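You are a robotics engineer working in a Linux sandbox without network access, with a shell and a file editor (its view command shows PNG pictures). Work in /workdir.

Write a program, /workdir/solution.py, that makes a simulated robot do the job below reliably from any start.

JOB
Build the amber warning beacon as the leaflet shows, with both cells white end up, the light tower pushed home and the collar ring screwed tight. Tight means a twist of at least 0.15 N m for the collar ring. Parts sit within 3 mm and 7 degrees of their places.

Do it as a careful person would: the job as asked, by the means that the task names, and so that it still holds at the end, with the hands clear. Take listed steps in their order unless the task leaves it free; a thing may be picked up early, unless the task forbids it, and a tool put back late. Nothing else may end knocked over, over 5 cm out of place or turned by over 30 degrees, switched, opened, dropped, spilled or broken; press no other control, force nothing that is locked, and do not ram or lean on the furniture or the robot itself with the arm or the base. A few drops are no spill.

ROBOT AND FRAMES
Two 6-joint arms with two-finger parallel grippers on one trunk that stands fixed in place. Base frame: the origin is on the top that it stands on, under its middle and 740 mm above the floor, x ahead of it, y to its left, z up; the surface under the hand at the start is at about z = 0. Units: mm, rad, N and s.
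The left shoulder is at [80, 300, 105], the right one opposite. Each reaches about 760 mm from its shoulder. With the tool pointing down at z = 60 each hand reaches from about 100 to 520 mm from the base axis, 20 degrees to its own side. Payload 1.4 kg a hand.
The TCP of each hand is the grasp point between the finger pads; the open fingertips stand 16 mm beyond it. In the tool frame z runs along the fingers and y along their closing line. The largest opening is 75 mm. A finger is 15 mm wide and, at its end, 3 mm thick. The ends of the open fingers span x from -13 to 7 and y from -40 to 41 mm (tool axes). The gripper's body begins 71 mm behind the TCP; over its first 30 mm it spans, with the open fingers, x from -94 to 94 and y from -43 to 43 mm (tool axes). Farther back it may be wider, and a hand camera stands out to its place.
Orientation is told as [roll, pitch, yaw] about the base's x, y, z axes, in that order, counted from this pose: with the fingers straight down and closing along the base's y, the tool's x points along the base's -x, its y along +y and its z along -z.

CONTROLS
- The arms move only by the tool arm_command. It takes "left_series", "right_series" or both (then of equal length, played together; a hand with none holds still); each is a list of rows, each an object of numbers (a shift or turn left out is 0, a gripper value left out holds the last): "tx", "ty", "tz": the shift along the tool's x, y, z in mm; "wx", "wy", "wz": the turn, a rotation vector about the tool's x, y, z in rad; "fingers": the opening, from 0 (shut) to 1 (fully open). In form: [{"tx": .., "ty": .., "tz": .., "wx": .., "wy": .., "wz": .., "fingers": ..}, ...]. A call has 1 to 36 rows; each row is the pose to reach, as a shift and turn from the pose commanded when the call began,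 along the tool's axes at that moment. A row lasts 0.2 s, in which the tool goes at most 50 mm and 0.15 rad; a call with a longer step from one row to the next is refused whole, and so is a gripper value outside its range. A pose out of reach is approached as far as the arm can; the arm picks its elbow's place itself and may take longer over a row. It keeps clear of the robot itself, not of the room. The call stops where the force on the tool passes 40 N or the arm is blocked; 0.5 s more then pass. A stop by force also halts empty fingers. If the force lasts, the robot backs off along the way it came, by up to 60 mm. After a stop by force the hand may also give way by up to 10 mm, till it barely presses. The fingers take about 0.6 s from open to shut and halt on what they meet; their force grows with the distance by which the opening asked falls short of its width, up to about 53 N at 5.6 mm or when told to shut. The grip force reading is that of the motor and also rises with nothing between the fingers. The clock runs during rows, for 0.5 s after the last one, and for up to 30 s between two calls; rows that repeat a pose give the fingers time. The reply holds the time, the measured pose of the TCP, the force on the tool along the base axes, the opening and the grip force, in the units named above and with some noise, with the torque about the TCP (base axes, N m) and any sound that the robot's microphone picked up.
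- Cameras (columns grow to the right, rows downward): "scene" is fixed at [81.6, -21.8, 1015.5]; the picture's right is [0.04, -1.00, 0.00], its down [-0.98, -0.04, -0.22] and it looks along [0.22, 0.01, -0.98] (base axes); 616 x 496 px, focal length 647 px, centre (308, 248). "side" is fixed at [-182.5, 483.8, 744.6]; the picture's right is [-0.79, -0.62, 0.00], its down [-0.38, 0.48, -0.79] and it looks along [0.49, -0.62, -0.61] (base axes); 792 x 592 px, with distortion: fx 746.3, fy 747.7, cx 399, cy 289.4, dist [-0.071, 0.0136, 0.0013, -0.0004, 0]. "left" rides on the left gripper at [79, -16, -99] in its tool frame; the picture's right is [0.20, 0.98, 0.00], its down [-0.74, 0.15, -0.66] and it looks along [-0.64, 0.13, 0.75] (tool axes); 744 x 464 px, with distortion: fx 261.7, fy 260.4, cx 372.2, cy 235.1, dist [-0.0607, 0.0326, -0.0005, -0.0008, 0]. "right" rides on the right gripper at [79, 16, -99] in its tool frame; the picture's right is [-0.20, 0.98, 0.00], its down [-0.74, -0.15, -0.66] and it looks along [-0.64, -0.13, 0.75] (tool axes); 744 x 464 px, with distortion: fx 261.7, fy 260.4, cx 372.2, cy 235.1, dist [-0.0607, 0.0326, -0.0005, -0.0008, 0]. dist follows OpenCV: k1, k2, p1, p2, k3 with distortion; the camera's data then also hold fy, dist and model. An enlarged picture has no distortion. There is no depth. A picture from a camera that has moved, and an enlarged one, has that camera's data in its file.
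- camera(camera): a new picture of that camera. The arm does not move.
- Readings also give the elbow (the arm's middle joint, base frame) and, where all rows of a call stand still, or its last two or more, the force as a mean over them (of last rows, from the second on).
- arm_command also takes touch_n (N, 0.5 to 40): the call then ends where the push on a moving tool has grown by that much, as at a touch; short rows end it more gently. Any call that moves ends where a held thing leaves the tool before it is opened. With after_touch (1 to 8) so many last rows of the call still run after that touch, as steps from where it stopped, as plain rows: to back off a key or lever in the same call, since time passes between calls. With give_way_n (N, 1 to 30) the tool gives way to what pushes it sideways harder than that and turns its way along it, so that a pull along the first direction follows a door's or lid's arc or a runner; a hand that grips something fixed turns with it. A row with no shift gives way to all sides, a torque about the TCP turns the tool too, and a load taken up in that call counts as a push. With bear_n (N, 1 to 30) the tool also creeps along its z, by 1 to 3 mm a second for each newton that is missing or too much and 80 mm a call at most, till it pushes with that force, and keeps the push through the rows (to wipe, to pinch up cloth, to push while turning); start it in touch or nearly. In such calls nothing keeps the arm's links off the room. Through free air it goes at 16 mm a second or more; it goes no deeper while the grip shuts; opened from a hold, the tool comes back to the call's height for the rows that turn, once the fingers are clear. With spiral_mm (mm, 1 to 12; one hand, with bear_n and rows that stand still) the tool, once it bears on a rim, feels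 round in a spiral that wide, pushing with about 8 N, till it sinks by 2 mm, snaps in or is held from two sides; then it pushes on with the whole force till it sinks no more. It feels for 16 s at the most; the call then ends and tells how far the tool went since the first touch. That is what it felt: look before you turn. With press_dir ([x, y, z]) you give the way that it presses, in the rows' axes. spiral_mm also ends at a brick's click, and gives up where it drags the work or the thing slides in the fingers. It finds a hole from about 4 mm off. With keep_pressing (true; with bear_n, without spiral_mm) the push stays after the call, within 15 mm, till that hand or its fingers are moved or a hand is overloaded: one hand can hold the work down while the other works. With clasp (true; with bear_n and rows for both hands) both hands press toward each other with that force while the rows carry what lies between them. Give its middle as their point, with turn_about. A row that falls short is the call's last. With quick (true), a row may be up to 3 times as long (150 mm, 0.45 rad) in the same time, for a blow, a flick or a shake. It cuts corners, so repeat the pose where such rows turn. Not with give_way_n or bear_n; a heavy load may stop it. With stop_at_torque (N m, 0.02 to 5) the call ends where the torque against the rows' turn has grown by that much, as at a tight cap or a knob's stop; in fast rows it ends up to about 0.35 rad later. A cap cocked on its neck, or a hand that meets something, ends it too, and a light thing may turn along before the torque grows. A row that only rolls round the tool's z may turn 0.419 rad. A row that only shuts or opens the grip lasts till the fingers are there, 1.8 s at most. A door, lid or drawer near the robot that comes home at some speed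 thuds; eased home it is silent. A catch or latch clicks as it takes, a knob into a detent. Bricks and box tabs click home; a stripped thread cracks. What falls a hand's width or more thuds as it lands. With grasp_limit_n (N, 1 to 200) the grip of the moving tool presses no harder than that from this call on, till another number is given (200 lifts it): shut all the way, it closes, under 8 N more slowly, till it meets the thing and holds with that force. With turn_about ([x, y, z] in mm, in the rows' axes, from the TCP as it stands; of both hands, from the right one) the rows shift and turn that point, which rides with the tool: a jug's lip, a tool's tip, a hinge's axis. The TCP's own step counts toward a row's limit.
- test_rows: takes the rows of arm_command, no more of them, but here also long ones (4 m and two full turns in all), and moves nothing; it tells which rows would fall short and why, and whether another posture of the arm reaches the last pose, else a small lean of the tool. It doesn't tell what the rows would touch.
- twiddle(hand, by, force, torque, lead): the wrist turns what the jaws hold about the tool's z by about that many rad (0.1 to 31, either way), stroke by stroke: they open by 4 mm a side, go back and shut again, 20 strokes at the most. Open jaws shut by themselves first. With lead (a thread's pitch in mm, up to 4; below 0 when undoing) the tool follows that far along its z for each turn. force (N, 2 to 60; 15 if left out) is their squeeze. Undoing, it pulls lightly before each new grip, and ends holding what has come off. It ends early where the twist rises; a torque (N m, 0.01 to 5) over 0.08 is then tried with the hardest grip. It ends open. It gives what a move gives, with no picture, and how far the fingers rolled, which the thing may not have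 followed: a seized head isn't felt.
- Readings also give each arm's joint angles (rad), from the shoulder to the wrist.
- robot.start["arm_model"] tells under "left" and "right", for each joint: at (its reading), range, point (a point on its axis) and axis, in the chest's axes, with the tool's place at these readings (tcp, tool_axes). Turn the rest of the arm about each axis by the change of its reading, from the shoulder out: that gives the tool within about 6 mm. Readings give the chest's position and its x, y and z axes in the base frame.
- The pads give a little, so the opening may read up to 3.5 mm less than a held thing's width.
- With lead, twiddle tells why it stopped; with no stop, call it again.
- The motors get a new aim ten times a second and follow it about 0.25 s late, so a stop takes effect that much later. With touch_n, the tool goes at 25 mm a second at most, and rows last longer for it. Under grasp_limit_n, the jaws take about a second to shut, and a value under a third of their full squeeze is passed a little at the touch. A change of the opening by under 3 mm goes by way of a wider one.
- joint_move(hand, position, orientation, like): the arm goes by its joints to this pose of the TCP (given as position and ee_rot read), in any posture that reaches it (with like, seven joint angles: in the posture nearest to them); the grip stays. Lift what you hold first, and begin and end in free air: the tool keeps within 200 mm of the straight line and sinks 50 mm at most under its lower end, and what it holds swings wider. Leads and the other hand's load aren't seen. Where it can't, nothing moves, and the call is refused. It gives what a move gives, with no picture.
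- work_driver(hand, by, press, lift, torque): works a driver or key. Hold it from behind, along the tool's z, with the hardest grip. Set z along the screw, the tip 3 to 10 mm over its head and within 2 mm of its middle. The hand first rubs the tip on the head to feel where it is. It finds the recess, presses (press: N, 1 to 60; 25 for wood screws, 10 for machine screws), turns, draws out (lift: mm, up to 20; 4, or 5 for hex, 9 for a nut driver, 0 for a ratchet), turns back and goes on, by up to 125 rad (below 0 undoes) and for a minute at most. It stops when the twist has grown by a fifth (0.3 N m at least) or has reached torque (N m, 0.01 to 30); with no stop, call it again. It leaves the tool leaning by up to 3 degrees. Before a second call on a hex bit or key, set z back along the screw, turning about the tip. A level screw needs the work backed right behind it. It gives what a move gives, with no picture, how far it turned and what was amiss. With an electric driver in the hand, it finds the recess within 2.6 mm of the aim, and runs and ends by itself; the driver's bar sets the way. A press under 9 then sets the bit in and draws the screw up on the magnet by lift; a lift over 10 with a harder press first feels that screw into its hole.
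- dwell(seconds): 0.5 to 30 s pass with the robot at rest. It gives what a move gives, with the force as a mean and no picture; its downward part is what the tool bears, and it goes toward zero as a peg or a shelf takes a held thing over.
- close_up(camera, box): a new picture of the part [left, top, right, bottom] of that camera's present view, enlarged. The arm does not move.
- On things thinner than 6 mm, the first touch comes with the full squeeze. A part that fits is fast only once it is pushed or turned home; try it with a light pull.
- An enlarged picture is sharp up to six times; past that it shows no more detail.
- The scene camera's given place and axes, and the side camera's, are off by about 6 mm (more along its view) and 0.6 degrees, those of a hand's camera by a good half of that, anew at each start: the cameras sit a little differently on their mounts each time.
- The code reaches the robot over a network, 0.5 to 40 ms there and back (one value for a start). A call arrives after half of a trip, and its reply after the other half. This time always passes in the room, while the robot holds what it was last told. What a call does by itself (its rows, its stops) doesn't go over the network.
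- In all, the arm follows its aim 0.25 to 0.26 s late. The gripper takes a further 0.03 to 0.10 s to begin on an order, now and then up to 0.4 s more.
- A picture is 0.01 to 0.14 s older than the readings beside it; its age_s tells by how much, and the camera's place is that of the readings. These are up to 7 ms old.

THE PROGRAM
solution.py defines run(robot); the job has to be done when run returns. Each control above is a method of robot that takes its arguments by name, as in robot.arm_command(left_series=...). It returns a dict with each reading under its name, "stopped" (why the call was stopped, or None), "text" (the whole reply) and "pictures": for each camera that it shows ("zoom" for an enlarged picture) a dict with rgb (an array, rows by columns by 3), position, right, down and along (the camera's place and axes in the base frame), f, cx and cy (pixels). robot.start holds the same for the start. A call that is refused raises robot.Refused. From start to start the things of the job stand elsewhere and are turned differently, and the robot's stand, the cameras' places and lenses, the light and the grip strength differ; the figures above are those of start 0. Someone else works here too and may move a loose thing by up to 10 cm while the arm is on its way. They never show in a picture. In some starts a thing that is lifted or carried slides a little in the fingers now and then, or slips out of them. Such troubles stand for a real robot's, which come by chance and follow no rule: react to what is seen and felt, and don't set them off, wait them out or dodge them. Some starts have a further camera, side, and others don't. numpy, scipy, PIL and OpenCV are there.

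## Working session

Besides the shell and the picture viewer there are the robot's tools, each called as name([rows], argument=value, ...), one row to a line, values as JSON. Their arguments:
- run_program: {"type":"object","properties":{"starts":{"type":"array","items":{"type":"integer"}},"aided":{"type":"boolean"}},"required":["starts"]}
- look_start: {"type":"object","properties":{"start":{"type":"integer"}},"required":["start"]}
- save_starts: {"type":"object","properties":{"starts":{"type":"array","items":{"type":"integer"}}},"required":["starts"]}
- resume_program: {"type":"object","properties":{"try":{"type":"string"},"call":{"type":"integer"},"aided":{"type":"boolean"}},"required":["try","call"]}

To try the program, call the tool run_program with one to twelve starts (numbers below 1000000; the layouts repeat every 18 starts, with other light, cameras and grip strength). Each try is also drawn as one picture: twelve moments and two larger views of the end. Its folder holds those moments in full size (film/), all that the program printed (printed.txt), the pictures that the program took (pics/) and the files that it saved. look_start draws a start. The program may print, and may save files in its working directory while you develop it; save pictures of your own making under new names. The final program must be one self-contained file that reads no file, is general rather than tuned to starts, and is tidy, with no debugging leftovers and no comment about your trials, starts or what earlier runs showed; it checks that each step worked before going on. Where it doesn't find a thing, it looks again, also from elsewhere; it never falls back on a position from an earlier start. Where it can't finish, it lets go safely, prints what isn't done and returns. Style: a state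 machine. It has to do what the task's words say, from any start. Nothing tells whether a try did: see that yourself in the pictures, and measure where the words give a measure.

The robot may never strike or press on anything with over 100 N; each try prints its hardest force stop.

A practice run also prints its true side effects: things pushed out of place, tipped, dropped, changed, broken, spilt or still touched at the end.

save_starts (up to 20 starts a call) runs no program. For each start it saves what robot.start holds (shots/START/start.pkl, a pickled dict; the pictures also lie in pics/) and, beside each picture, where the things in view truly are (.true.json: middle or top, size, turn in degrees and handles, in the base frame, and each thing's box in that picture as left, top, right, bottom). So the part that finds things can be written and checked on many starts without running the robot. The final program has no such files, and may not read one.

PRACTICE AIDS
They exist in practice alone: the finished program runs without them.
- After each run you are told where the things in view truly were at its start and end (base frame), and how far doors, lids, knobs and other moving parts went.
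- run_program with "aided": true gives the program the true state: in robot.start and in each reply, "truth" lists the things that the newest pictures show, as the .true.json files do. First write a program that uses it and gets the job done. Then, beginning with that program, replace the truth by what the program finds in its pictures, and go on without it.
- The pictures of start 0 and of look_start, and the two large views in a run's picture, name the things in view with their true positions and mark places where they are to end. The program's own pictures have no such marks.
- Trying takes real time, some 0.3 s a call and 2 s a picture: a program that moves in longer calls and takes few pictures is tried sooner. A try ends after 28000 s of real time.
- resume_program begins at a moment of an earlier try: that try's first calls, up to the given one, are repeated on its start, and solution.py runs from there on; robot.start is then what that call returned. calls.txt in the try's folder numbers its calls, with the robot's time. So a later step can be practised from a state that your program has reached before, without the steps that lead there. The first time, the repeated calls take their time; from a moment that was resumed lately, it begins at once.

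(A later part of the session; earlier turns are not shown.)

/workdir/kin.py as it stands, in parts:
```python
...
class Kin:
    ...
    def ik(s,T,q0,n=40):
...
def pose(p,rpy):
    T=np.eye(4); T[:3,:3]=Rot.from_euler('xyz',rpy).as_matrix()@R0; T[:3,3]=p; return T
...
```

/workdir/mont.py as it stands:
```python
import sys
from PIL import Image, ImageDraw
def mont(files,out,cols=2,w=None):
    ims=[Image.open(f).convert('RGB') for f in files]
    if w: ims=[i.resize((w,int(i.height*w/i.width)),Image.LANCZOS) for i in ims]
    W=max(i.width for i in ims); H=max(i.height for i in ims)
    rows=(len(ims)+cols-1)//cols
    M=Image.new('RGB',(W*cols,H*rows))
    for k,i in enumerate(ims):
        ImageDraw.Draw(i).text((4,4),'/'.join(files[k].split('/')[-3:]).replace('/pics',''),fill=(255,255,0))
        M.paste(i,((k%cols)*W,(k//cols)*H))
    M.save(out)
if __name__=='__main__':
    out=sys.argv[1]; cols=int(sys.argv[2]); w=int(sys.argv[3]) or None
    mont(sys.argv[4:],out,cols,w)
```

```bash
cd /workdir && cat > solution.py <<'E'
import numpy as np, json, time, os, sys, pickle
from scipy.spatial.transform import Rotation as Rot
np.set_printoptions(precision=2,suppress=True,linewidth=200)
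R0=np.diag([-1.,1,-1])
def rd(r,h):
    T=np.eye(4); T[:3,:3]=Rot.from_euler('xyz',r[h+'_ee_rot']).as_matrix()@R0; T[:3,3]=r[h+'_position']; return T
def run(robot):
    print(os.getcwd(), os.listdir('.'))
    t=time.time()
    def cmd(rows,**k):
        t0=time.time()
        r=robot.arm_command(right_series=rows,**k)
        print('%.2f'%(time.time()-t0),r['time_s'],rows[-1],len(rows),'->',r['right_position'],r['right_ee_rot'],r['right_force'],r['right_width'],r['stopped'],list(r['pictures']))
        return r
    r=cmd([{'tx':0}]); print(r['text']); print(list(r))
    r=cmd([{'tx':0}]*3)
    r=cmd([{'tx':40},{'tx':80},{'tx':100}])
    r=cmd([{'tx':0}])
    r=cmd([{'tx':0}]*5)
    for ax in ('tx','ty','tz'):
        for s in (1,-1):
            for i in range(7): r=cmd([{ax:s*1.0}])
    r=robot.dwell(seconds=2); print(r['text'])
    r=robot.test_rows(right_series=[{'tx':-300}]); print(r['text']); print({k:v for k,v in r.items() if k!='text'})
    t0=time.time(); r=robot.camera(camera='right'); print(time.time()-t0, r['text']); print({k:v for k,v in r['pictures']['right'].items() if k!='rgb'})
    t0=time.time(); r=robot.close_up(camera='right',box=[260,120,500,270]); print(time.time()-t0, r['text']); print({k:v for k,v in r['pictures']['zoom'].items() if k!='rgb'})
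E
```

```text
(no output)
```

run_program(starts=[0], aided=true)

```text
start 0: the program ran to its end; ended at 38 s after 51 calls; force stops 0; side effects: none; picture: runs/003_start0/film.png
truly, at the start (base frame, mm): beacon base middle [424.0, -110.0, 37.0], turned 5.0 degrees; blue cell middle [445.0, -30.0, 14.0], turned -137.0 degrees; blue cell middle [162.0, -1.0, 14.0], turned 59.0 degrees; round flasher board middle [424.0, 112.0, 6.0], turned -21.0 degrees; seal ring middle [268.0, 46.0, 27.0], turned 92.0 degrees; amber lens middle [313.0, -100.0, 31.0], turned 10.0 degrees; light tower middle [394.0, -206.0, 7.0], turned 144.0 degrees; collar ring middle [260.0, -204.0, 10.0], turned -178.0 degrees; flasher board middle [416.0, 314.0, 21.0], turned -90.0 degrees; flasher board middle [372.0, 314.0, 21.0], turned -90.0 degrees; flasher board middle [416.0, 266.0, 21.0], turned -90.0 degrees; flasher board middle [372.0, 266.0, 21.0], turned -90.0 degrees; parts holder middle [393.0, 290.0, 10.0], turned -90.0 degrees; red lens middle [388.0, 410.0, 22.0], turned -94.0 degrees; speaker middle [273.0, 290.0, 9.0], turned 90.0 degrees; light bar base middle [273.0, 455.0, 16.0], turned -90.0 degrees
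truly, at the end (base frame, mm): beacon base middle [424.0, -110.0, 37.0], turned 5.0 degrees; blue cell middle [445.0, -30.0, 14.0], turned -137.0 degrees; blue cell middle [162.0, -1.0, 14.0], turned 59.0 degrees; round flasher board middle [424.0, 112.0, 6.0], turned -21.0 degrees; seal ring middle [268.0, 46.0, 27.0], turned 92.0 degrees; amber lens middle [313.0, -100.0, 31.0], turned 10.0 degrees; light tower middle [394.0, -206.0, 7.0], turned 144.0 degrees; collar ring middle [260.0, -204.0, 10.0], turned -178.0 degrees; flasher board middle [416.0, 314.0, 21.0], turned -90.0 degrees; flasher board middle [372.0, 314.0, 21.0], turned -90.0 degrees; flasher board middle [416.0, 266.0, 21.0], turned -90.0 degrees; flasher board middle [372.0, 266.0, 21.0], turned -90.0 degrees; parts holder middle [393.0, 290.0, 10.0], turned -90.0 degrees; red lens middle [388.0, 410.0, 22.0], turned -94.0 degrees; speaker middle [273.0, 290.0, 9.0], turned 90.0 degrees; light bar base middle [273.0, 455.0, 16.0], turned -90.0 degrees
.0, -1.0, 14.0], 'size': [15.0, 15.0, 27.0], 'yaw': 59.0, 'tilt': 0, 'foot_top_z': [0.0, 27.0]}, {'name': 'round flasher board', 'centre': [424.0, 112.0, 6.0], 'size': [36.0, 36.0, 12.0], 'yaw': -21.0, 'tilt': 0, 'foot_top_z': [0.0, 12.0]}, {'name': 'seal ring', 'centre': [268.0, 46.0, 27.0], 'size': [50.0, 50.0, 4.0], 'yaw': 92.0, 'tilt': 0, 'foot_top_z': [25.0, 29.0]}, {'name': 'amber lens', 'centre': [313.0, -100.0, 31.0], 'size': [50.0, 50.0, 62.0], 'yaw': 10.0, 'tilt': 0, 'foot_top_z': [0.0, 62.0]}, {'name': 'light tower', 'centre': [394.0, -206.0, 7.0], 'size': [13.0, 13.0, 32.0], 'yaw': 144.0, 'tilt': 90, 'foot_top_z': [0.0, 13.0]}, {'name': 'collar ring', 'centre': [260.0, -204.0, 10.0], 'size': [59.0, 59.0, 20.0], 'yaw': -178.0, 'tilt': 0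, 'foot_top_z': [0.0, 20.0]}, {'name': 'flasher board', 'centre': [416.0, 314.0, 21.0], 'size': [21.0, 6.0, 34.0], 'yaw': -90.0, 'tilt': 2, 'foot_top_z': [4.0, 38.0]}, {'name': 'flasher board', 'centre': [372.0, 314.0, 21.0], 'size': [21.0, 6.0, 34.0], 'yaw': -90.0, 'tilt': 2, 'foot_top_z': [4.0, 38.0]}, {'name': 'flasher board', 'centre': [416.0, 266.0, 21.0], 'size': [21.0, 6.0, 34.0], 'yaw': -90.0, 'tilt': 2, 'foot_top_z': [4.0, 38.0]}, {'name': 'flasher board', 'centre': [372.0, 266.0, 21.0], 'size': [21.0, 6.0, 34.0], 'yaw': -90.0, 'tilt': 2, 'foot_top_z': [4.0, 38.0]}, {'name': 'parts holder', 'centre': [393.0, 290.0, 10.0], 'size': [96.0, 88.0, 20.0], 'yaw': -90.0, 'tilt': 0, 'foot_top_z': [0.0, 20.0]}, {'name': 'red lens', 'centre': [388.0, 410.0, 22.0], 'size': [74.0, 50.0, 44.0], 'yaw': -94.0, 'tilt': 0, 'foot_top_z': [0.0, 44.0]}, {'name': 'speaker', 'centre': [273.0, 290.0, 9.0], 'size': [31.0, 31.0, 18.0], 'yaw': 90.0, 'tilt': 0, 'foot_top_z': [0.0, 18.0]}, {'name': 'light bar base', 'centre': [273.0, 455.0, 16.0], 'size': [202.0, 54.0, 31.0], 'yaw': -90.0, 'tilt': 0, 'foot_top_z': [0.0, 31.0]}], 'pictures': {}}
1.2630722522735596 taken
{'position': array([ 222. , -283.5,  221.8]), 'right': array([0.19, 0.98, 0.  ]), 'down': array([ 0.76, -0.15,  0.63]), 'along': array([ 0.62, -0.12, -0.77]), 'f': 261.7, 'cx': 372.2, 'cy': 235.1, 'fy': 260.4, 'dist': array([-0.06,  0.03, -0.  , -0.  ,  0.  ]), 'model': 'radial', 'age_s': 0.044}
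0.8638660907745361 3.00 times; it has an f, cx and cy of its own
{'position': array([ 222. , -283.5,  221.8]), 'right': array([0.19, 0.98, 0.  ]), 'down': array([ 0.76, -0.15,  0.63]), 'along': array([ 0.62, -0.12, -0.77]), 'f': 786.0, 'cx': 347.0, 'cy': 354.7, 'age_s': 0.041}
```

```bash
cd /workdir; d=$(ls -d runs/* | tail -1); ls $d $d/pics | head -30; cat $d/printed.txt
```

```text
runs/003_start0:
calls.txt
film
film.png
pics
printed.txt
solution.py

runs/003_start0/pics:
000_left.json
000_left.png
000_right.json
000_right.png
000_scene.json
000_scene.png
000_side.json
000_side.png
057_right.json
057_right.png
058_zoom.json
058_zoom.png
/workdir/runs/003_start0 ['.link', 'solution.py', 'printed.txt', 'pics']
0.83 0.8 {'tx': 0} 1 -> [399.0, -296.2, 117.2] [0.007, 0.029, 0.012] [0.5, 0.1, -0.4] 75.0 None []
time_s: 0.8
left_position: [396.4, 296.5, 108.6]
left_ee_rot: [-0.003, 0.026, 0.0]
left_force: [0.3, 0.3, -0.7]
left_mean force: [-0.39, 0.28, 0.09]
left_torque: [0.0, -0.04, 0.02]
left_width: 75.0
left_gripper_force: 0.2
left_joint angles: [0.007, 0.449, 0.0, 1.342, 1.375, 1.567, 0.007]
left_elbow: [195.0, 299.1, 343.0]
right_position: [399.0, -296.2, 117.2]
right_ee_rot: [0.007, 0.029, 0.012]
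right_force: [0.5, 0.1, -0.4]
right_mean force: [0.32, 0.05, 0.23]
right_torque: [0.01, 0.01, 0.04]
right_width: 75.0
right_gripper_force: 0.1
right_joint angles: [0.009, 0.466, 0.0, 1.286, 1.421, 1.564, -0.005]
right_elbow: [198.1, -299.0, 340.8]
right joints allow a turn about the tool's z of: [2.094, -2.094]
chest position: [0.1, -0.0, 104.9]
chest axes: [[1.0, 0.0, 0.0], [0.0, 1.0, 0.0], [0.0, 0.0, 1.0]]
['stopped', 'text', 'time_s', 'left_position', 'left_ee_rot', 'left_force', 'left_mean force', 'left_torque', 'left_width', 'left_gripper_force', 'left_joint angles', 'left_elbow', 'right_position', 'right_ee_rot', 'right_force', 'right_mean force', 'right_torque', 'right_width', 'right_gripper_force', 'right_joint angles', 'right_elbow', "right joints allow a turn about the tool's z of", 'chest position', 'chest axes', 'truth', 'pictures']
1.03 1.9 {'tx': 0} 3 -> [399.0, -296.2, 117.2] [0.007, 0.029, 0.012] [-0.3, 0.0, 0.2] 75.0 None []
1.23 3.1 {'tx': 100} 3 -> [297.6, -298.2, 120.3] [0.007, 0.041, 0.01] [2.8, 0.4, 1.6] 75.0 None []
0.69 3.8 {'tx': 0} 1 -> [297.4, -298.4, 119.4] [0.007, 0.041, 0.01] [0.9, 0.0, 0.3] 75.0 None []
1.33 5.3 {'tx': 0} 5 -> [297.4, -298.4, 119.4] [0.007, 0.041, 0.01] [1.1, 0.3, 0.2] 75.0 None []
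1.21 6.0 {'tx': 1.0} 1 -> [297.1, -297.9, 120.5] [0.007, 0.037, 0.012] [0.4, 0.8, 0.2] 75.0 None []
0.73 6.8 {'tx': 1.0} 1 -> [295.9, -297.8, 120.4] [0.007, 0.037, 0.012] [1.1, -0.2, 0.5] 75.0 None []
0.70 7.5 {'tx': 1.0} 1 -> [295.5, -297.7, 120.1] [0.007, 0.037, 0.012] [0.6, -0.3, 0.7] 75.0 None []
0.71 8.2 {'tx': 1.0} 1 -> [294.0, -297.7, 120.0] [0.007, 0.037, 0.012] [1.6, 0.1, -0.6] 75.0 None []
0.73 8.9 {'tx': 1.0} 1 -> [293.9, -297.8, 120.0] [0.007, 0.037, 0.012] [0.5, 0.1, 0.2] 75.0 None []
0.73 9.7 {'tx': 1.0} 1 -> [293.4, -297.8, 120.8] [0.007, 0.035, 0.012] [0.6, 0.1, 0.1] 75.0 None []
0.73 10.4 {'tx': 1.0} 1 -> [292.0, -297.2, 119.8] [0.007, 0.035, 0.014] [1.0, 0.1, 0.0] 75.0 None []
1.33 11.1 {'tx': -1.0} 1 -> [292.1, -297.5, 120.1] [0.007, 0.035, 0.012] [0.0, 0.0, -0.7] 75.0 None []
0.80 11.8 {'tx': -1.0} 1 -> [292.4, -297.5, 120.0] [0.007, 0.035, 0.012] [-0.6, 0.6, -0.1] 75.0 None []
0.84 12.6 {'tx': -1.0} 1 -> [293.7, -297.6, 120.3] [0.007, 0.033, 0.014] [0.6, 0.3, -0.8] 75.0 None []
0.77 13.3 {'tx': -1.0} 1 -> [295.0, -298.1, 120.1] [0.007, 0.033, 0.01] [-1.5, 0.2, -1.2] 75.0 None []
0.77 14.0 {'tx': -1.0} 1 -> [295.5, -297.6, 120.1] [0.007, 0.033, 0.012] [-1.0, 0.2, 0.0] 75.0 None []
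0.75 14.7 {'tx': -1.0} 1 -> [296.1, -298.1, 120.3] [0.007, 0.033, 0.012] [-1.0, -0.7, -0.3] 75.0 None []
0.76 15.4 {'tx': -1.0} 1 -> [297.0, -298.0, 120.3] [0.007, 0.033, 0.01] [-1.2, 0.7, -0.6] 75.0 None []
1.27 16.2 {'ty': 1.0} 1 -> [297.6, -296.8, 120.4] [0.007, 0.031, 0.014] [-0.3, 0.0, -0.8] 75.0 None []
0.72 16.9 {'ty': 1.0} 1 -> [298.0, -296.5, 119.7] [0.007, 0.031, 0.014] [0.2, -1.2, -1.1] 75.0 None []
0.80 17.6 {'ty': 1.0} 1 -> [298.2, -295.2, 119.9] [0.007, 0.031, 0.014] [-1.4, -0.2, 0.1] 75.0 None []
0.66 18.3 {'ty': 1.0} 1 -> [298.3, -294.3, 120.0] [0.007, 0.031, 0.014] [-0.4, 0.7, 0.3] 75.0 None []
0.74 19.1 {'ty': 1.0} 1 -> [298.2, -292.9, 120.1] [0.007, 0.031, 0.014] [0.1, -0.8, 0.1] 75.0 None []
0.78 19.8 {'ty': 1.0} 1 -> [298.3, -292.9, 120.1] [0.007, 0.031, 0.014] [-0.9, -0.1, -0.4] 75.0 None []
0.81 20.5 {'ty': 1.0} 1 -> [298.2, -291.5, 120.0] [0.007, 0.031, 0.014] [-0.9, 0.7, 0.7] 75.0 None []
1.31 21.2 {'ty': -1.0} 1 -> [298.3, -291.8, 120.0] [0.007, 0.031, 0.014] [-0.3, 0.4, 0.4] 75.0 None []
0.78 21.9 {'ty': -1.0} 1 -> [298.1, -292.6, 120.0] [0.007, 0.031, 0.01] [0.2, 0.4, -0.4] 75.0 None []
0.77 22.7 {'ty': -1.0} 1 -> [298.1, -292.9, 120.0] [0.007, 0.031, 0.01] [-0.6, -0.7, 0.1] 75.0 None []
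0.79 23.4 {'ty': -1.0} 1 -> [298.4, -293.9, 119.9] [0.007, 0.031, 0.01] [-0.7, -0.4, -0.7] 75.0 None []
0.76 24.1 {'ty': -1.0} 1 -> [298.4, -293.9, 120.0] [0.007, 0.031, 0.01] [0.5, 0.1, 0.1] 75.0 None []
0.74 24.8 {'ty': -1.0} 1 -> [298.4, -296.1, 120.2] [0.007, 0.031, 0.01] [-0.2, 0.5, -0.3] 75.0 None []
0.76 25.6 {'ty': -1.0} 1 -> [298.4, -297.4, 120.1] [0.007, 0.031, 0.01] [-0.6, 0.0, 1.0] 75.0 None []
1.44 26.3 {'tz': 1.0} 1 -> [298.8, -297.4, 119.8] [0.007, 0.029, 0.01] [-0.8, 1.3, -0.1] 75.0 None []
0.74 27.0 {'tz': 1.0} 1 -> [298.7, -297.0, 119.8] [0.007, 0.029, 0.012] [0.7, 0.9, 0.8] 75.0 None []
0.78 27.7 {'tz': 1.0} 1 -> [298.7, -297.0, 118.7] [0.007, 0.029, 0.012] [-2.0, 0.6, -0.1] 75.0 None []
0.75 28.5 {'tz': 1.0} 1 -> [299.0, -296.8, 117.8] [0.007, 0.028, 0.012] [0.4, 0.5, 0.3] 75.0 None []
0.66 29.2 {'tz': 1.0} 1 -> [299.1, -297.3, 117.0] [0.007, 0.026, 0.012] [0.2, 0.6, 1.6] 75.0 None []
0.64 29.9 {'tz': 1.0} 1 -> [299.0, -296.7, 115.6] [0.007, 0.028, 0.012] [-0.2, 0.1, 0.6] 75.0 None []
0.59 30.6 {'tz': 1.0} 1 -> [298.5, -297.0, 114.5] [0.007, 0.03, 0.012] [0.2, -0.1, 0.5] 75.0 None []
1.19 31.4 {'tz': -1.0} 1 -> [298.1, -297.0, 114.7] [0.007, 0.031, 0.012] [0.7, -0.7, 0.0] 75.0 None []
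0.75 32.1 {'tz': -1.0} 1 -> [298.2, -297.0, 114.6] [0.007, 0.031, 0.012] [0.9, 0.5, -0.3] 75.0 None []
0.68 32.8 {'tz': -1.0} 1 -> [298.4, -297.1, 115.2] [0.007, 0.031, 0.012] [0.8, -0.2, -0.1] 75.0 None []
0.71 33.5 {'tz': -1.0} 1 -> [298.2, -297.5, 116.3] [0.007, 0.031, 0.012] [-0.8, 0.3, -0.8] 75.0 None []
0.69 34.3 {'tz': -1.0} 1 -> [299.1, -297.4, 117.7] [0.007, 0.028, 0.012] [-0.7, 0.2, 0.1] 75.0 None []
0.71 35.0 {'tz': -1.0} 1 -> [298.8, -297.0, 118.2] [0.007, 0.03, 0.012] [0.1, 0.6, 0.2] 75.0 None []
0.70 35.7 {'tz': -1.0} 1 -> [298.9, -296.9, 119.2] [0.007, 0.03, 0.014] [-0.2, 0.1, -0.3] 75.0 None []
time_s: 38.2
left_position: [396.5, 296.6, 108.7]
left_ee_rot: [-0.003, 0.026, 0.0]
left_force: [0.4, 0.4, -0.1]
left_mean force: [0.09, 0.11, -0.02]
left_torque: [0.0, 0.01, 0.04]
left_width: 75.0
left_gripper_force: 0.0
left_joint angles: [0.007, 0.449, 0.0, 1.342, 1.375, 1.567, 0.007]
left_elbow: [195.0, 299.1, 343.0]
right_position: [299.0, -296.9, 119.3]
right_ee_rot: [0.007, 0.03, 0.014]
right_force: [0.6, 0.1, 0.2]
right_mean force: [-0.49, 0.07, -0.29]
right_torque: [0.0, -0.02, 0.0]
right_width: 75.0
right_gripper_force: 0.1
right_joint angles: [0.009, 0.068, 0.0, 1.784, 1.319, 1.564, -0.005]
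right_elbow: [97.9, -300.0, 367.9]
chest position: [0.1, -0.0, 104.9]
chest axes: [[1.0, 0.0, 0.0], [0.0, 1.0, 0.0], [0.0, 0.0, 1.0]]
right hand would fall short: row 1 (row 1: joint 4 at its end (1 is at the shoulder); short by 152.0 mm and 0.0 rad; no clear posture reaches the last pose from here; it does with the tool turned by [0.0, -0.524, 0.0] rad about the base axes)
{'stopped': None, 'right hand would fall short': 'row 1 (row 1: joint 4 at its end (1 is at the shoulder); short by 152.0 mm and 0.0 rad; no clear posture reaches the last pose from here; it does with the tool turned by [0.0, -0.524, 0.0] rad about the base axes)', 'truth': [{'name': 'beacon base', 'centre': [424.0, -110.0, 37.0], 'size': [59.0, 59.0, 74.0], 'yaw': 5.0, 'tilt': 0, 'foot_top_z': [0.0, 74.0]}, {'name': 'blue cell', 'centre': [445.0, -30.0, 14.0], 'size': [15.0, 15.0, 27.0], 'yaw': -137.0, 'tilt': 0, 'foot_top_z': [0.0, 27.0]}, {'name': 'blue cell', 'centre': [162.0, -1.0, 14.0], 'size': [15.0, 15.0, 27.0], 'yaw': 59.0, 'tilt': 0, 'foot_top_z': [0.0, 27.0]}, {'name': 'round flasher board', 'centre': [424.0, 112.0, 6.0], 'size': [36.0, 36.0, 12.0], 'yaw': -21.0, 'tilt': 0, 'foot_top_z': [0.0, 12.0]}, {'name': 'seal ring', 'centre': [268.0, 46.0, 27.0], 'size': [50.0, 50.0, 4.0], 'yaw': 92.0, 'tilt': 0, 'foot_top_z': [25.0, 29.0]}, {'name': 'amber lens', 'centre': [313.0, -100.0, 31.0], 'size': [50.0, 50.0, 62.0], 'yaw': 10.0, 'tilt': 0, 'foot_top_z': [0.0, 62.0]}, {'name': 'light tower', 'centre': [394.0, -206.0, 7.0], 'size': [13.0, 13.0, 32.0], 'yaw': 144.0, 'tilt': 90, 'foot_top_z': [0.0, 13.0]}, {'name': 'collar ring', 'centre': [260.0, -204.0, 10.0], 'size': [59.0, 59.0, 20.0], 'yaw': -178.0, 'tilt': 0, 'foot_top_z': [0.0, 20.0]}, {'name': 'flasher board', 'centre': [416.0, 314.0, 21.0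], 'size': [21.0, 6.0, 34.0], 'yaw': -90.0, 'tilt': 2, 'foot_top_z': [4.0, 38.0]}, {'name': 'flasher board', 'centre': [372.0, 314.0, 21.0], 'size': [21.0, 6.0, 34.0], 'yaw': -90.0, 'tilt': 2, 'foot_top_z': [4.0, 38.0]}, {'name': 'flasher board', 'centre': [416.0, 266.0, 21.0], 'size': [21.0, 6.0, 34.0], 'yaw': -90.0, 'tilt': 2, 'foot_top_z': [4.0, 38.0]}, {'name': 'flasher board', 'centre': [372.0, 266.0, 21.0], 'size': [21.0, 6.0, 34.0], 'yaw': -90.0, 'tilt': 2, 'foot_top_z': [4.0, 38.0]}, {'name': 'parts holder', 'centre': [393.0, 290.0, 10.0], 'size': [96.0, 88.0, 20.0], 'yaw': -90.0, 'tilt': 0, 'foot_top_z': [0.0, 20.0]}, {'name': 'red lens', 'centre': [388.0, 410.0, 22.0], 'size': [74.0, 50.0, 44.0], 'yaw': -94.0, 'tilt': 0, 'foot_top_z': [0.0, 44.0]}, {'name': 'speaker', 'centre': [273.0, 290.0, 9.0], 'size': [31.0, 31.0, 18.0], 'yaw': 90.0, 'tilt': 0, 'foot_top_z': [0.0, 18.0]}, {'name': 'light bar base', 'centre': [273.0, 455.0, 16.0], 'size': [202.0, 54.0, 31.0], 'yaw': -90.0, 'tilt': 0, 'foot_top_z': [0.0, 31.0]}], 'pictures': {}}
1.2630722522735596 taken
{'position': array([ 222. , -283.5,  221.8]), 'right': array([0.19, 0.98, 0.  ]), 'down': array([ 0.76, -0.15,  0.63]), 'along': array([ 0.62, -0.12, -0.77]), 'f': 261.7, 'cx': 372.2, 'cy': 235.1, 'fy': 260.4, 'dist': array([-0.06,  0.03, -0.  , -0.  ,  0.  ]), 'model': 'radial', 'age_s': 0.044}
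0.8638660907745361 3.00 times; it has an f, cx and cy of its own
{'position': array([ 222. , -283.5,  221.8]), 'right': array([0.19, 0.98, 0.  ]), 'down': array([ 0.76, -0.15,  0.63]), 'along': array([ 0.62, -0.12, -0.77]), 'f': 786.0, 'cx': 347.0, 'cy': 354.7, 'age_s': 0.041}
```

```bash
cd /workdir
mkdir -p exp && cat > exp/lib0.py <<'E'
import numpy as np, json, time, os, sys, pickle, cv2
from scipy.spatial.transform import Rotation as Rot
np.set_printoptions(precision=2,suppress=True,linewidth=200)
sys.path.insert(0,'/workdir')
from kin import *
LOG=open('log.txt','w')
def log(*a): print(*a,file=LOG,flush=True)
def rd(r,h): return pose(r[h+'_position'],r[h+'_ee_rot'])
def rvec(R): return Rot.from_matrix(R).as_rotvec()
class Arm:
    def __init__(s,robot,h):
        s.r=robot;s.h=h;s.kin=Kin(robot.start,h);s.last=robot.start;s.cmd=rd(robot.start,h)
    def T(s): return rd(s.last,s.h)
    def q(s): return np.array(s.last[s.h+'_joint angles'])[[0,1,3,4,5,6]]
    def rows(s,T,step=35,ang=0.14):
        D=np.linalg.inv(s.cmd)@T; w=rvec(D[:3,:3]); t=D[:3,3]
        n=int(max(1,np.ceil(np.linalg.norm(t)/step),np.ceil(np.linalg.norm(w)/ang)))
        return [dict(zip(('tx','ty','tz','wx','wy','wz'),map(float,np.r_[t,w]*(i+1)/n))) for i in range(n)]
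    def send(s,T,fingers=None,step=35,**k):
        rows=s.rows(T,step)
        if fingers is not None:
            for r in rows: r['fingers']=fingers/75
        s.last=s.r.arm_command(**{s.h+'_series':rows},**k); s.cmd=T.copy()
        if s.last['stopped']: s.cmd=s.T(); log('STOP',s.last['stopped'])
        return s.last
    def go(s,T,fingers=None,fix=1,**k):
        q,e=s.kin.ik(T,s.q())
        if e>1: log('unreachable',T[:3,3],e); return False
        s.send(T,fingers,**k)
        for i in range(fix):
            M=s.T(); C=s.cmd.copy(); C[:3,3]+=T[:3,3]-M[:3,3]; C[:3,:3]=T[:3,:3]@M[:3,:3].T@C[:3,:3]
            log(s.h,'err',M[:3,3]-T[:3,3],np.degrees(rvec(M[:3,:3]@T[:3,:3].T)))
            s.send(C)
        M=s.T(); log(s.h,'  at',T[:3,3],'err',M[:3,3]-T[:3,3],np.degrees(rvec(M[:3,:3]@T[:3,:3].T)),s.q(),s.last[s.h+'_force'])
        return True
def proj(p,P):
    P=np.atleast_2d(P)-p['position']; X=np.stack([P@p['right'],P@p['down'],P@p['along']],1)
    x=X[:,:2]/X[:,2:]
    if 'dist' in p:
        k=p['dist']; r2=(x**2).sum(1,keepdims=True); x=x*(1+k[0]*r2+k[1]*r2**2)
    return x*[p['f'],p.get('fy',p['f'])]+[p['cx'],p['cy']]
REC=[]
def keep(name,arm,r,key):
    p=r['pictures'][key]
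    from PIL import Image
    os.makedirs('my',exist_ok=True); fn='my/%03d_%s.png'%(len(REC),name); Image.fromarray(p['rgb']).save(fn)
    REC.append(dict(name=name,file=fn,cam={k:v for k,v in p.items() if k!='rgb'},hand=arm.h,read={k:v for k,v in arm.last.items() if k not in('pictures','text','truth')}))
    pickle.dump(REC,open('rec.pkl','wb'))
    return p
def blob(p,P):
    hsv=cv2.cvtColor(cv2.GaussianBlur(p['rgb'],(3,3),0),cv2.COLOR_RGB2HSV)
    m=~((hsv[...,0]>60)&(hsv[...,0]<92)&(hsv[...,1]>35)&(hsv[...,2]>55))
    n,l,st,c=cv2.connectedComponentsWithStats(cv2.morphologyEx(m.astype(np.uint8),cv2.MORPH_OPEN,np.ones((3,3))))
    u=proj(p,P)[0]; d=np.linalg.norm(c-u,axis=1); d[0]=1e9; d[st[:,4]<60]=1e9; d[st[:,4]>30000]=1e9
    i=d.argmin()
    if d[i]>70: return u,100
    return st[i,:2]+st[i,2:4]/2, max(st[i,3],st[i,2]/1.6)
def zoom(robot,h,u,hh):
    hh=max(hh,78); w=hh*744/464
    l=np.clip(u[0]-w/2,0,744-w); t=np.clip(u[1]-hh/2,0,464-hh)
    return robot.close_up(camera=h,box=[int(l),int(t),int(l+w),int(t+hh)])
E
cat > solution.py <<'E'
import sys; sys.path.insert(0,'/workdir/exp')
from lib0 import *
def run(robot):
    R=Arm(robot,'right'); L=Arm(robot,'left')
    def look(A,name,P,tcp,rpy):
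        T=pose(tcp,rpy)
        up=A.cmd.copy(); up[2,3]=max(up[2,3],115)
        if A.kin.ik(up,A.q())[1]<1: A.send(up)
        T2=T.copy(); T2[2,3]=max(115,tcp[2])
        if A.kin.ik(T2,A.q())[1]<1: A.send(T2)
        if not A.go(T): return
        p=keep(name,A,robot.camera(camera=A.h),A.h)
        u,hh=blob(p,P)
        keep(name+'_z',A,zoom(robot,A.h,u,hh*1.25),'zoom')
    R.go(pose([330,-330,120],[0,0,0]))
    for w in (75,40,15,0):
        R.send(R.cmd,fingers=w); R.send(R.cmd,fingers=w)
        keep('f%d'%w,R,robot.camera(camera='right'),'right')
        keep('f%d_z'%w,R,zoom(robot,'right',[375,240],155),'zoom')
    keep('f0_zz',R,zoom(robot,'right',[375,205],78),'zoom')
    R.send(R.cmd,fingers=75)
    B=[424,-110,40]
    look(R,'tower',[394,-206,7],[385,-206,60],[0,0,0])
    look(R,'tower',[394,-206,7],[375,-216,60],[0,0,0.9])
    look(R,'tower',[394,-206,7],[385,-226,60],[0,0,1.6])
    look(R,'base',B,[400,-125,115],[0,-0.1,0.5])
    look(R,'base',B,[400,-100,115],[0,-0.1,-0.4])
    look(R,'base',B,[400,-140,115],[0,-0.1,1.3])
    look(R,'base',B,[330,-160,110],[0,-0.5,0.5])
    look(R,'lens',[313,-100,30],[290,-120,110],[0,0,0.6])
    look(R,'lens',[313,-100,30],[300,-100,110],[0,0,-0.5])
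    look(R,'collar',[260,-204,10],[250,-214,70],[0,0,0.6])
    look(R,'collar',[260,-204,10],[230,-204,60],[0,0,-0.3])
    look(R,'cell',[162,-1,14],[160,-15,70],[0,0,1.2])
    look(R,'cell',[162,-1,14],[150,-15,70],[0,0,0.4])
    look(R,'seal',[268,46,27],[258,30,80],[0,0,1.0])
    look(R,'seal',[268,46,27],[238,-10,70],[0,-0.4,1.0])
    R.send(pose([238,-10,120],[0,-0.4,1.0]))
    R.go(pose([250,-300,120],[0,0,0]))
    look(L,'board',[424,112,6],[410,117,60],[0,0,-0.5])
    look(L,'board',[424,112,6],[410,135,60],[0,0,-1.3])
    look(L,'seal',[268,46,27],[228,86,70],[0,-0.3,-0.8])
    look(L,'seal',[268,46,27],[268,66,80],[0,0,-1.7])
    L.send(pose([268,66,125],[0,0,-1.7]))
    # view the right gripper from the side with the left camera
    L.go(pose([300,130,140],[0,-0.7,-1.57]))
    for nm,yaw,w in (('g_a',0,40),('g_b',1.57,40),('g_c',0.8,40)):
        R.go(pose([300,-110,140],[0,0,yaw]),fingers=w)
        p=keep(nm,L,robot.camera(camera='left'),'left')
        u=proj(p,[300,-110,165])[0]
        keep(nm+'_z',L,zoom(robot,'left',u,130),'zoom')
        keep(nm+'_side',L,robot.camera(camera='side'),'side')
    print('done')
E
```

```text
(no output)
```

run_program(starts=[0], aided=true)

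```text
start 0: the program ran to its end; ended at 127 s after 155 calls; force stops 0; side effects: none; picture: runs/004_start0/film.png
truly, at the start (base frame, mm): beacon base middle [424.0, -110.0, 37.0], turned 5.0 degrees; blue cell middle [445.0, -30.0, 14.0], turned -137.0 degrees; blue cell middle [162.0, -1.0, 14.0], turned 59.0 degrees; round flasher board middle [424.0, 112.0, 6.0], turned -21.0 degrees; seal ring middle [268.0, 46.0, 27.0], turned 92.0 degrees; amber lens middle [313.0, -100.0, 31.0], turned 10.0 degrees; light tower middle [394.0, -206.0, 7.0], turned 144.0 degrees; collar ring middle [260.0, -204.0, 10.0], turned -178.0 degrees; flasher board middle [416.0, 314.0, 21.0], turned -90.0 degrees; flasher board middle [372.0, 314.0, 21.0], turned -90.0 degrees; flasher board middle [416.0, 266.0, 21.0], turned -90.0 degrees; flasher board middle [372.0, 266.0, 21.0], turned -90.0 degrees; parts holder middle [393.0, 290.0, 10.0], turned -90.0 degrees; red lens middle [388.0, 410.0, 22.0], turned -94.0 degrees; speaker middle [273.0, 290.0, 9.0], turned 90.0 degrees; light bar base middle [273.0, 455.0, 16.0], turned -90.0 degrees
truly, at the end (base frame, mm): beacon base middle [424.0, -110.0, 37.0], turned 5.0 degrees; blue cell middle [445.0, -30.0, 14.0], turned -137.0 degrees; blue cell middle [162.0, -1.0, 14.0], turned 59.0 degrees; round flasher board middle [424.0, 112.0, 6.0], turned -21.0 degrees; seal ring middle [268.0, 46.0, 27.0], turned 92.0 degrees; amber lens middle [313.0, -100.0, 31.0], turned 10.0 degrees; light tower middle [394.0, -206.0, 7.0], turned 144.0 degrees; collar ring middle [260.0, -204.0, 10.0], turned -178.0 degrees; parts holder middle [306.0, 47.0, 15.0], turned -88.0 degrees; flasher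 board middle [372.0, 266.0, 21.0], turned -90.0 degrees; speaker middle [273.0, 290.0, 9.0], turned 90.0 degrees; flasher board middle [416.0, 266.0, 21.0], turned -90.0 degrees; parts holder middle [393.0, 290.0, 10.0], turned -90.0 degrees; flasher board middle [372.0, 314.0, 21.0], turned -90.0 degrees; flasher board middle [416.0, 314.0, 21.0], turned -90.0 degrees; red lens middle [388.0, 410.0, 22.0], turned -94.0 degrees
done
```

```bash
cd /workdir; d=$(ls -d runs/* | tail -1); ls $d/my; cat $d/log.txt
```

```text
000_f75.png
001_f75_z.png
002_f40.png
003_f40_z.png
004_f15.png
005_f15_z.png
006_f0.png
007_f0_z.png
008_f0_zz.png
009_tower.png
010_tower_z.png
011_tower.png
012_tower_z.png
013_tower.png
014_tower_z.png
015_base.png
016_base_z.png
017_base.png
018_base_z.png
019_base.png
020_base_z.png
021_base.png
022_base_z.png
023_lens.png
024_lens_z.png
025_lens.png
026_lens_z.png
027_collar.png
028_collar_z.png
029_collar.png
030_collar_z.png
031_cell.png
032_cell_z.png
033_cell.png
034_cell_z.png
035_seal.png
036_seal_z.png
037_seal.png
038_seal_z.png
039_board.png
040_board_z.png
041_board.png
042_board_z.png
043_seal.png
044_seal_z.png
045_seal.png
046_seal_z.png
047_g_a.png
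048_g_a_z.png
049_g_a_side.png
050_g_b.png
051_g_b_z.png
052_g_b_side.png
053_g_c.png
054_g_c_z.png
055_g_c_side.png
right err [-1.   0.8 -0.5] [0.11 0.63 0.11]
right   at [ 330. -330.  120.] err [ 1.5  0.4 -0.4] [ 0.   -0.17  0.23] [-0.09  0.17  1.67  1.31  1.57 -0.1 ] [2.5, -0.8, 0.8]
right err [ 2.  -0.6  0.9] [ 0.4  -0.17 -0.11]
right   at [ 385. -206.   60.] err [-1.2 -0.8 -0.6] [ 0.11  0.34 -0.  ] [0.25 0.44 1.55 1.16 1.57 0.25] [1.3, -0.5, 0.6]
right err [1.1 0.2 2.6] [ 0.21 -0.38 -0.29]
right   at [ 375. -216.   60.] err [ 0.3 -1.3 -1.6] [ 0.02  0.21 -0.23] [ 0.33  0.37  1.65  1.13  1.57 -0.57] [0.7, 1.1, 0.9]
right err [0.2 0.7 2.2] [ 0.13 -0.4  -0.34]
right   at [ 385. -226.   60.] err [-1.  -1.1 -1.1] [-0.12  0.17 -0.06] [ 0.35  0.3   1.74  1.1   1.57 -1.25] [-1.6, -0.6, -0.5]
right err [ 0.6 -0.4  1. ] [ 0.28 -0.04 -0.03]
right   at [ 400. -125.  115.] err [0.3 0.2 0.7] [ 0.28 -0.04  0.08] [ 0.48  0.52  1.19  1.33  1.57 -0.02] [0.4, 0.2, 0.2]
right err [-0.1 -0.5 -0.7] [-0.02  0.26  0.33]
right   at [ 400. -100.  115.] err [-0.2  0.5 -1.1] [ 0.04  0.11 -0.06] [0.48 0.54 1.17 1.37 1.64 0.88] [-2.2, -0.9, -1.5]
right err [ 0.7 -1.4 -1.6] [-0.21  0.12 -0.28]
right   at [ 400. -140.  115.] err [-0.4 -0.3 -1.5] [-0.21  0.12 -0.17] [ 0.49  0.46  1.28  1.33  1.5  -0.8 ] [0.2, -0.7, -0.8]
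right err [-0.4  0.4 -1.3] [-0.16  0.3   0.  ]
right   at [ 330. -160.  110.] err [ 0.2  0.  -0.2] [0.13 0.07 0.03] [ 0.47 -0.16  2.07  0.74  1.55 -0.02] [1.4, -0.2, -0.3]
right err [-1.2  0.3  2.1] [ 0.37 -0.03  0.23]
right   at [ 290. -120.  110.] err [-0.4  0.2  0.1] [ 0.21  0.   -0.11] [0.65 0.24 1.61 1.29 1.57 0.06] [0.4, 0.4, -0.5]
right err [0.  0.4 0.4] [0.11 0.2  0.23]
right   at [ 300. -100.  110.] err [-0.3  0.4 -1.3] [-0.05  0.16  0.06] [0.57 0.23 1.64 1.28 1.57 1.07] [1.8, 0.3, 1.1]
right err [-0.2  0.   1. ] [ 0.19 -0.28 -0.06]
right   at [ 250. -214.   70.] err [-1.3  0.3 -0.5] [-0.39  0.36  0.12] [ 0.46 -0.04  2.09  1.1   1.57 -0.14] [-1.9, -0.5, -0.8]
right err [0.6 0.7 1.1] [-0.03 -0.11  0.17]
right   at [ 230. -204.   60.] err [-0.7  0.1 -0.3] [-0.08  0.14  0.11] [ 0.38 -0.13  2.21  1.07  1.57  0.67] [-0.3, -0.2, -0.3]
right err [-0.2  0.8  2.4] [ 0.44  0.01 -0.34]
right   at [160. -15.  70.] err [-0.5 -0.1 -0.3] [0.04 0.11 0.11] [1.23 0.3  1.7  1.14 1.57 0.03] [0.1, -1.1, 0.4]
right err [-0.5  0.1  2.8] [ 0.38 -0.15  0.29]
right   at [150. -15.  70.] err [ 0.8 -0.4 -0.7] [-0.04  0.11  0.  ] [1.16 0.24 1.78 1.12 1.57 0.76] [0.1, -0.9, 0.0]
right err [-2.8  2.2  0.3] [-0.24  0.16 -0.11]
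right   at [258.  30.  80.] err [ 1.2 -2.9 -2.1] [-0.21 -0.    0.11] [1.02 0.63 1.18 1.33 1.57 0.02] [-1.2, -0.6, 0.7]
right err [-0.8  1.   2.3] [ 0.16 -0.17  0.09]
right   at [238. -10.  70.] err [-0.5 -0.8 -1. ] [-0.11 -0.06 -0.04] [1.02 0.08 1.97 0.69 1.58 0.02] [-0.3, 0.3, 0.1]
right err [-0.4  1.6  0. ] [ 0.29 -0.11  0.29]
right   at [ 250. -300.  120.] err [ 0.5  0.1 -0.4] [-0.11  0.29 -0.11] [ 0.   -0.14  1.98  1.31  1.57  0.  ] [-0.5, 0.6, -0.6]
left err [ 1.5 -1.3 -0.1] [-0.11  0.39  0.06]
left   at [410. 117.  60.] err [-0.9  0.1 -1. ] [-0.11  0.39  0.12] [ 0.48  0.69  1.17  1.29  1.57 -0.02] [2.0, -1.2, 0.7]
left err [0.6 0.  3.6] [-0.2  -0.35  0.17]
left   at [410. 135.  60.] err [-1.4 -0.7 -1.2] [ 0.14 -0.08 -0.06] [ 0.52  0.58  1.33  1.23  1.57 -0.78] [-2.0, 3.0, 0.2]
left err [-1.  -1.5  3.3] [-0.4  -0.   -0.37]
left   at [228.  86.  70.] err [-0.5  0.1 -0.8] [0.04 0.04 0.23] [ 0.91 -0.09  2.12  0.81  1.6   0.11] [-0.2, 1.1, 0.2]
left err [ 1.1 -0.3  2.2] [-0.17  0.02  0.11]
left   at [268.  66.  80.] err [ 0.4  0.6 -1.4] [-0.1   0.13  0.11] [ 0.94  0.28  1.68  1.17  1.57 -0.76] [0.7, -0.9, 1.8]
left err [ 0.9  0.1 -0.4] [0.29 0.09 0.1 ]
left   at [300. 130. 140.] err [ 0.  -0.3  0.1] [-0.    0.09  0.1 ] [ 0.38 -0.14  1.95  1.02  0.93 -1.08] [1.9, 0.4, 1.6]
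right err [ 0.1  1.8 -0.8] [ 0.57  0.29 -0.12]
right   at [ 300. -110.  140.] err [ 1.  -0.6 -0.8] [-0.23 -0.11 -0.  ] [0.59 0.27 1.46 1.41 1.58 0.59] [-1.3, -0.9, -0.9]
right err [ 0.8 -0.8 -0.4] [-0.28  0.4  -0.34]
right   at [ 300. -110.  140.] err [-0.8 -0.1 -0.4] [-0.23  0.17  0.06] [ 0.78  0.24  1.49  1.41  1.57 -0.8 ] [-0.6, -1.4, -2.3]
right err [-0.3  0.   0.4] [ 0.2  -0.04  0.57]
right   at [ 300. -110.  140.] err [-0.4  0.2  0.3] [ 0.08 -0.24 -0.23] [ 0.69  0.3   1.42  1.42  1.57 -0.11] [-0.1, -0.1, -1.4]
```

```bash
cd /workdir && P=runs/004_start0/my; python3 mont.py pics/m1.png 2 0 $P/000* $P/003* $P/007* $P/008* $P/048* $P/051*; python3 mont.py pics/m2.png 2 0 $P/010* $P/012* $P/016* $P/018* $P/020* $P/022*;  python3 mont.py pics/m3.png 2 0 $P/024* $P/028* $P/032* $P/036* $P/044* $P/040*
```

```text
(no output)
```

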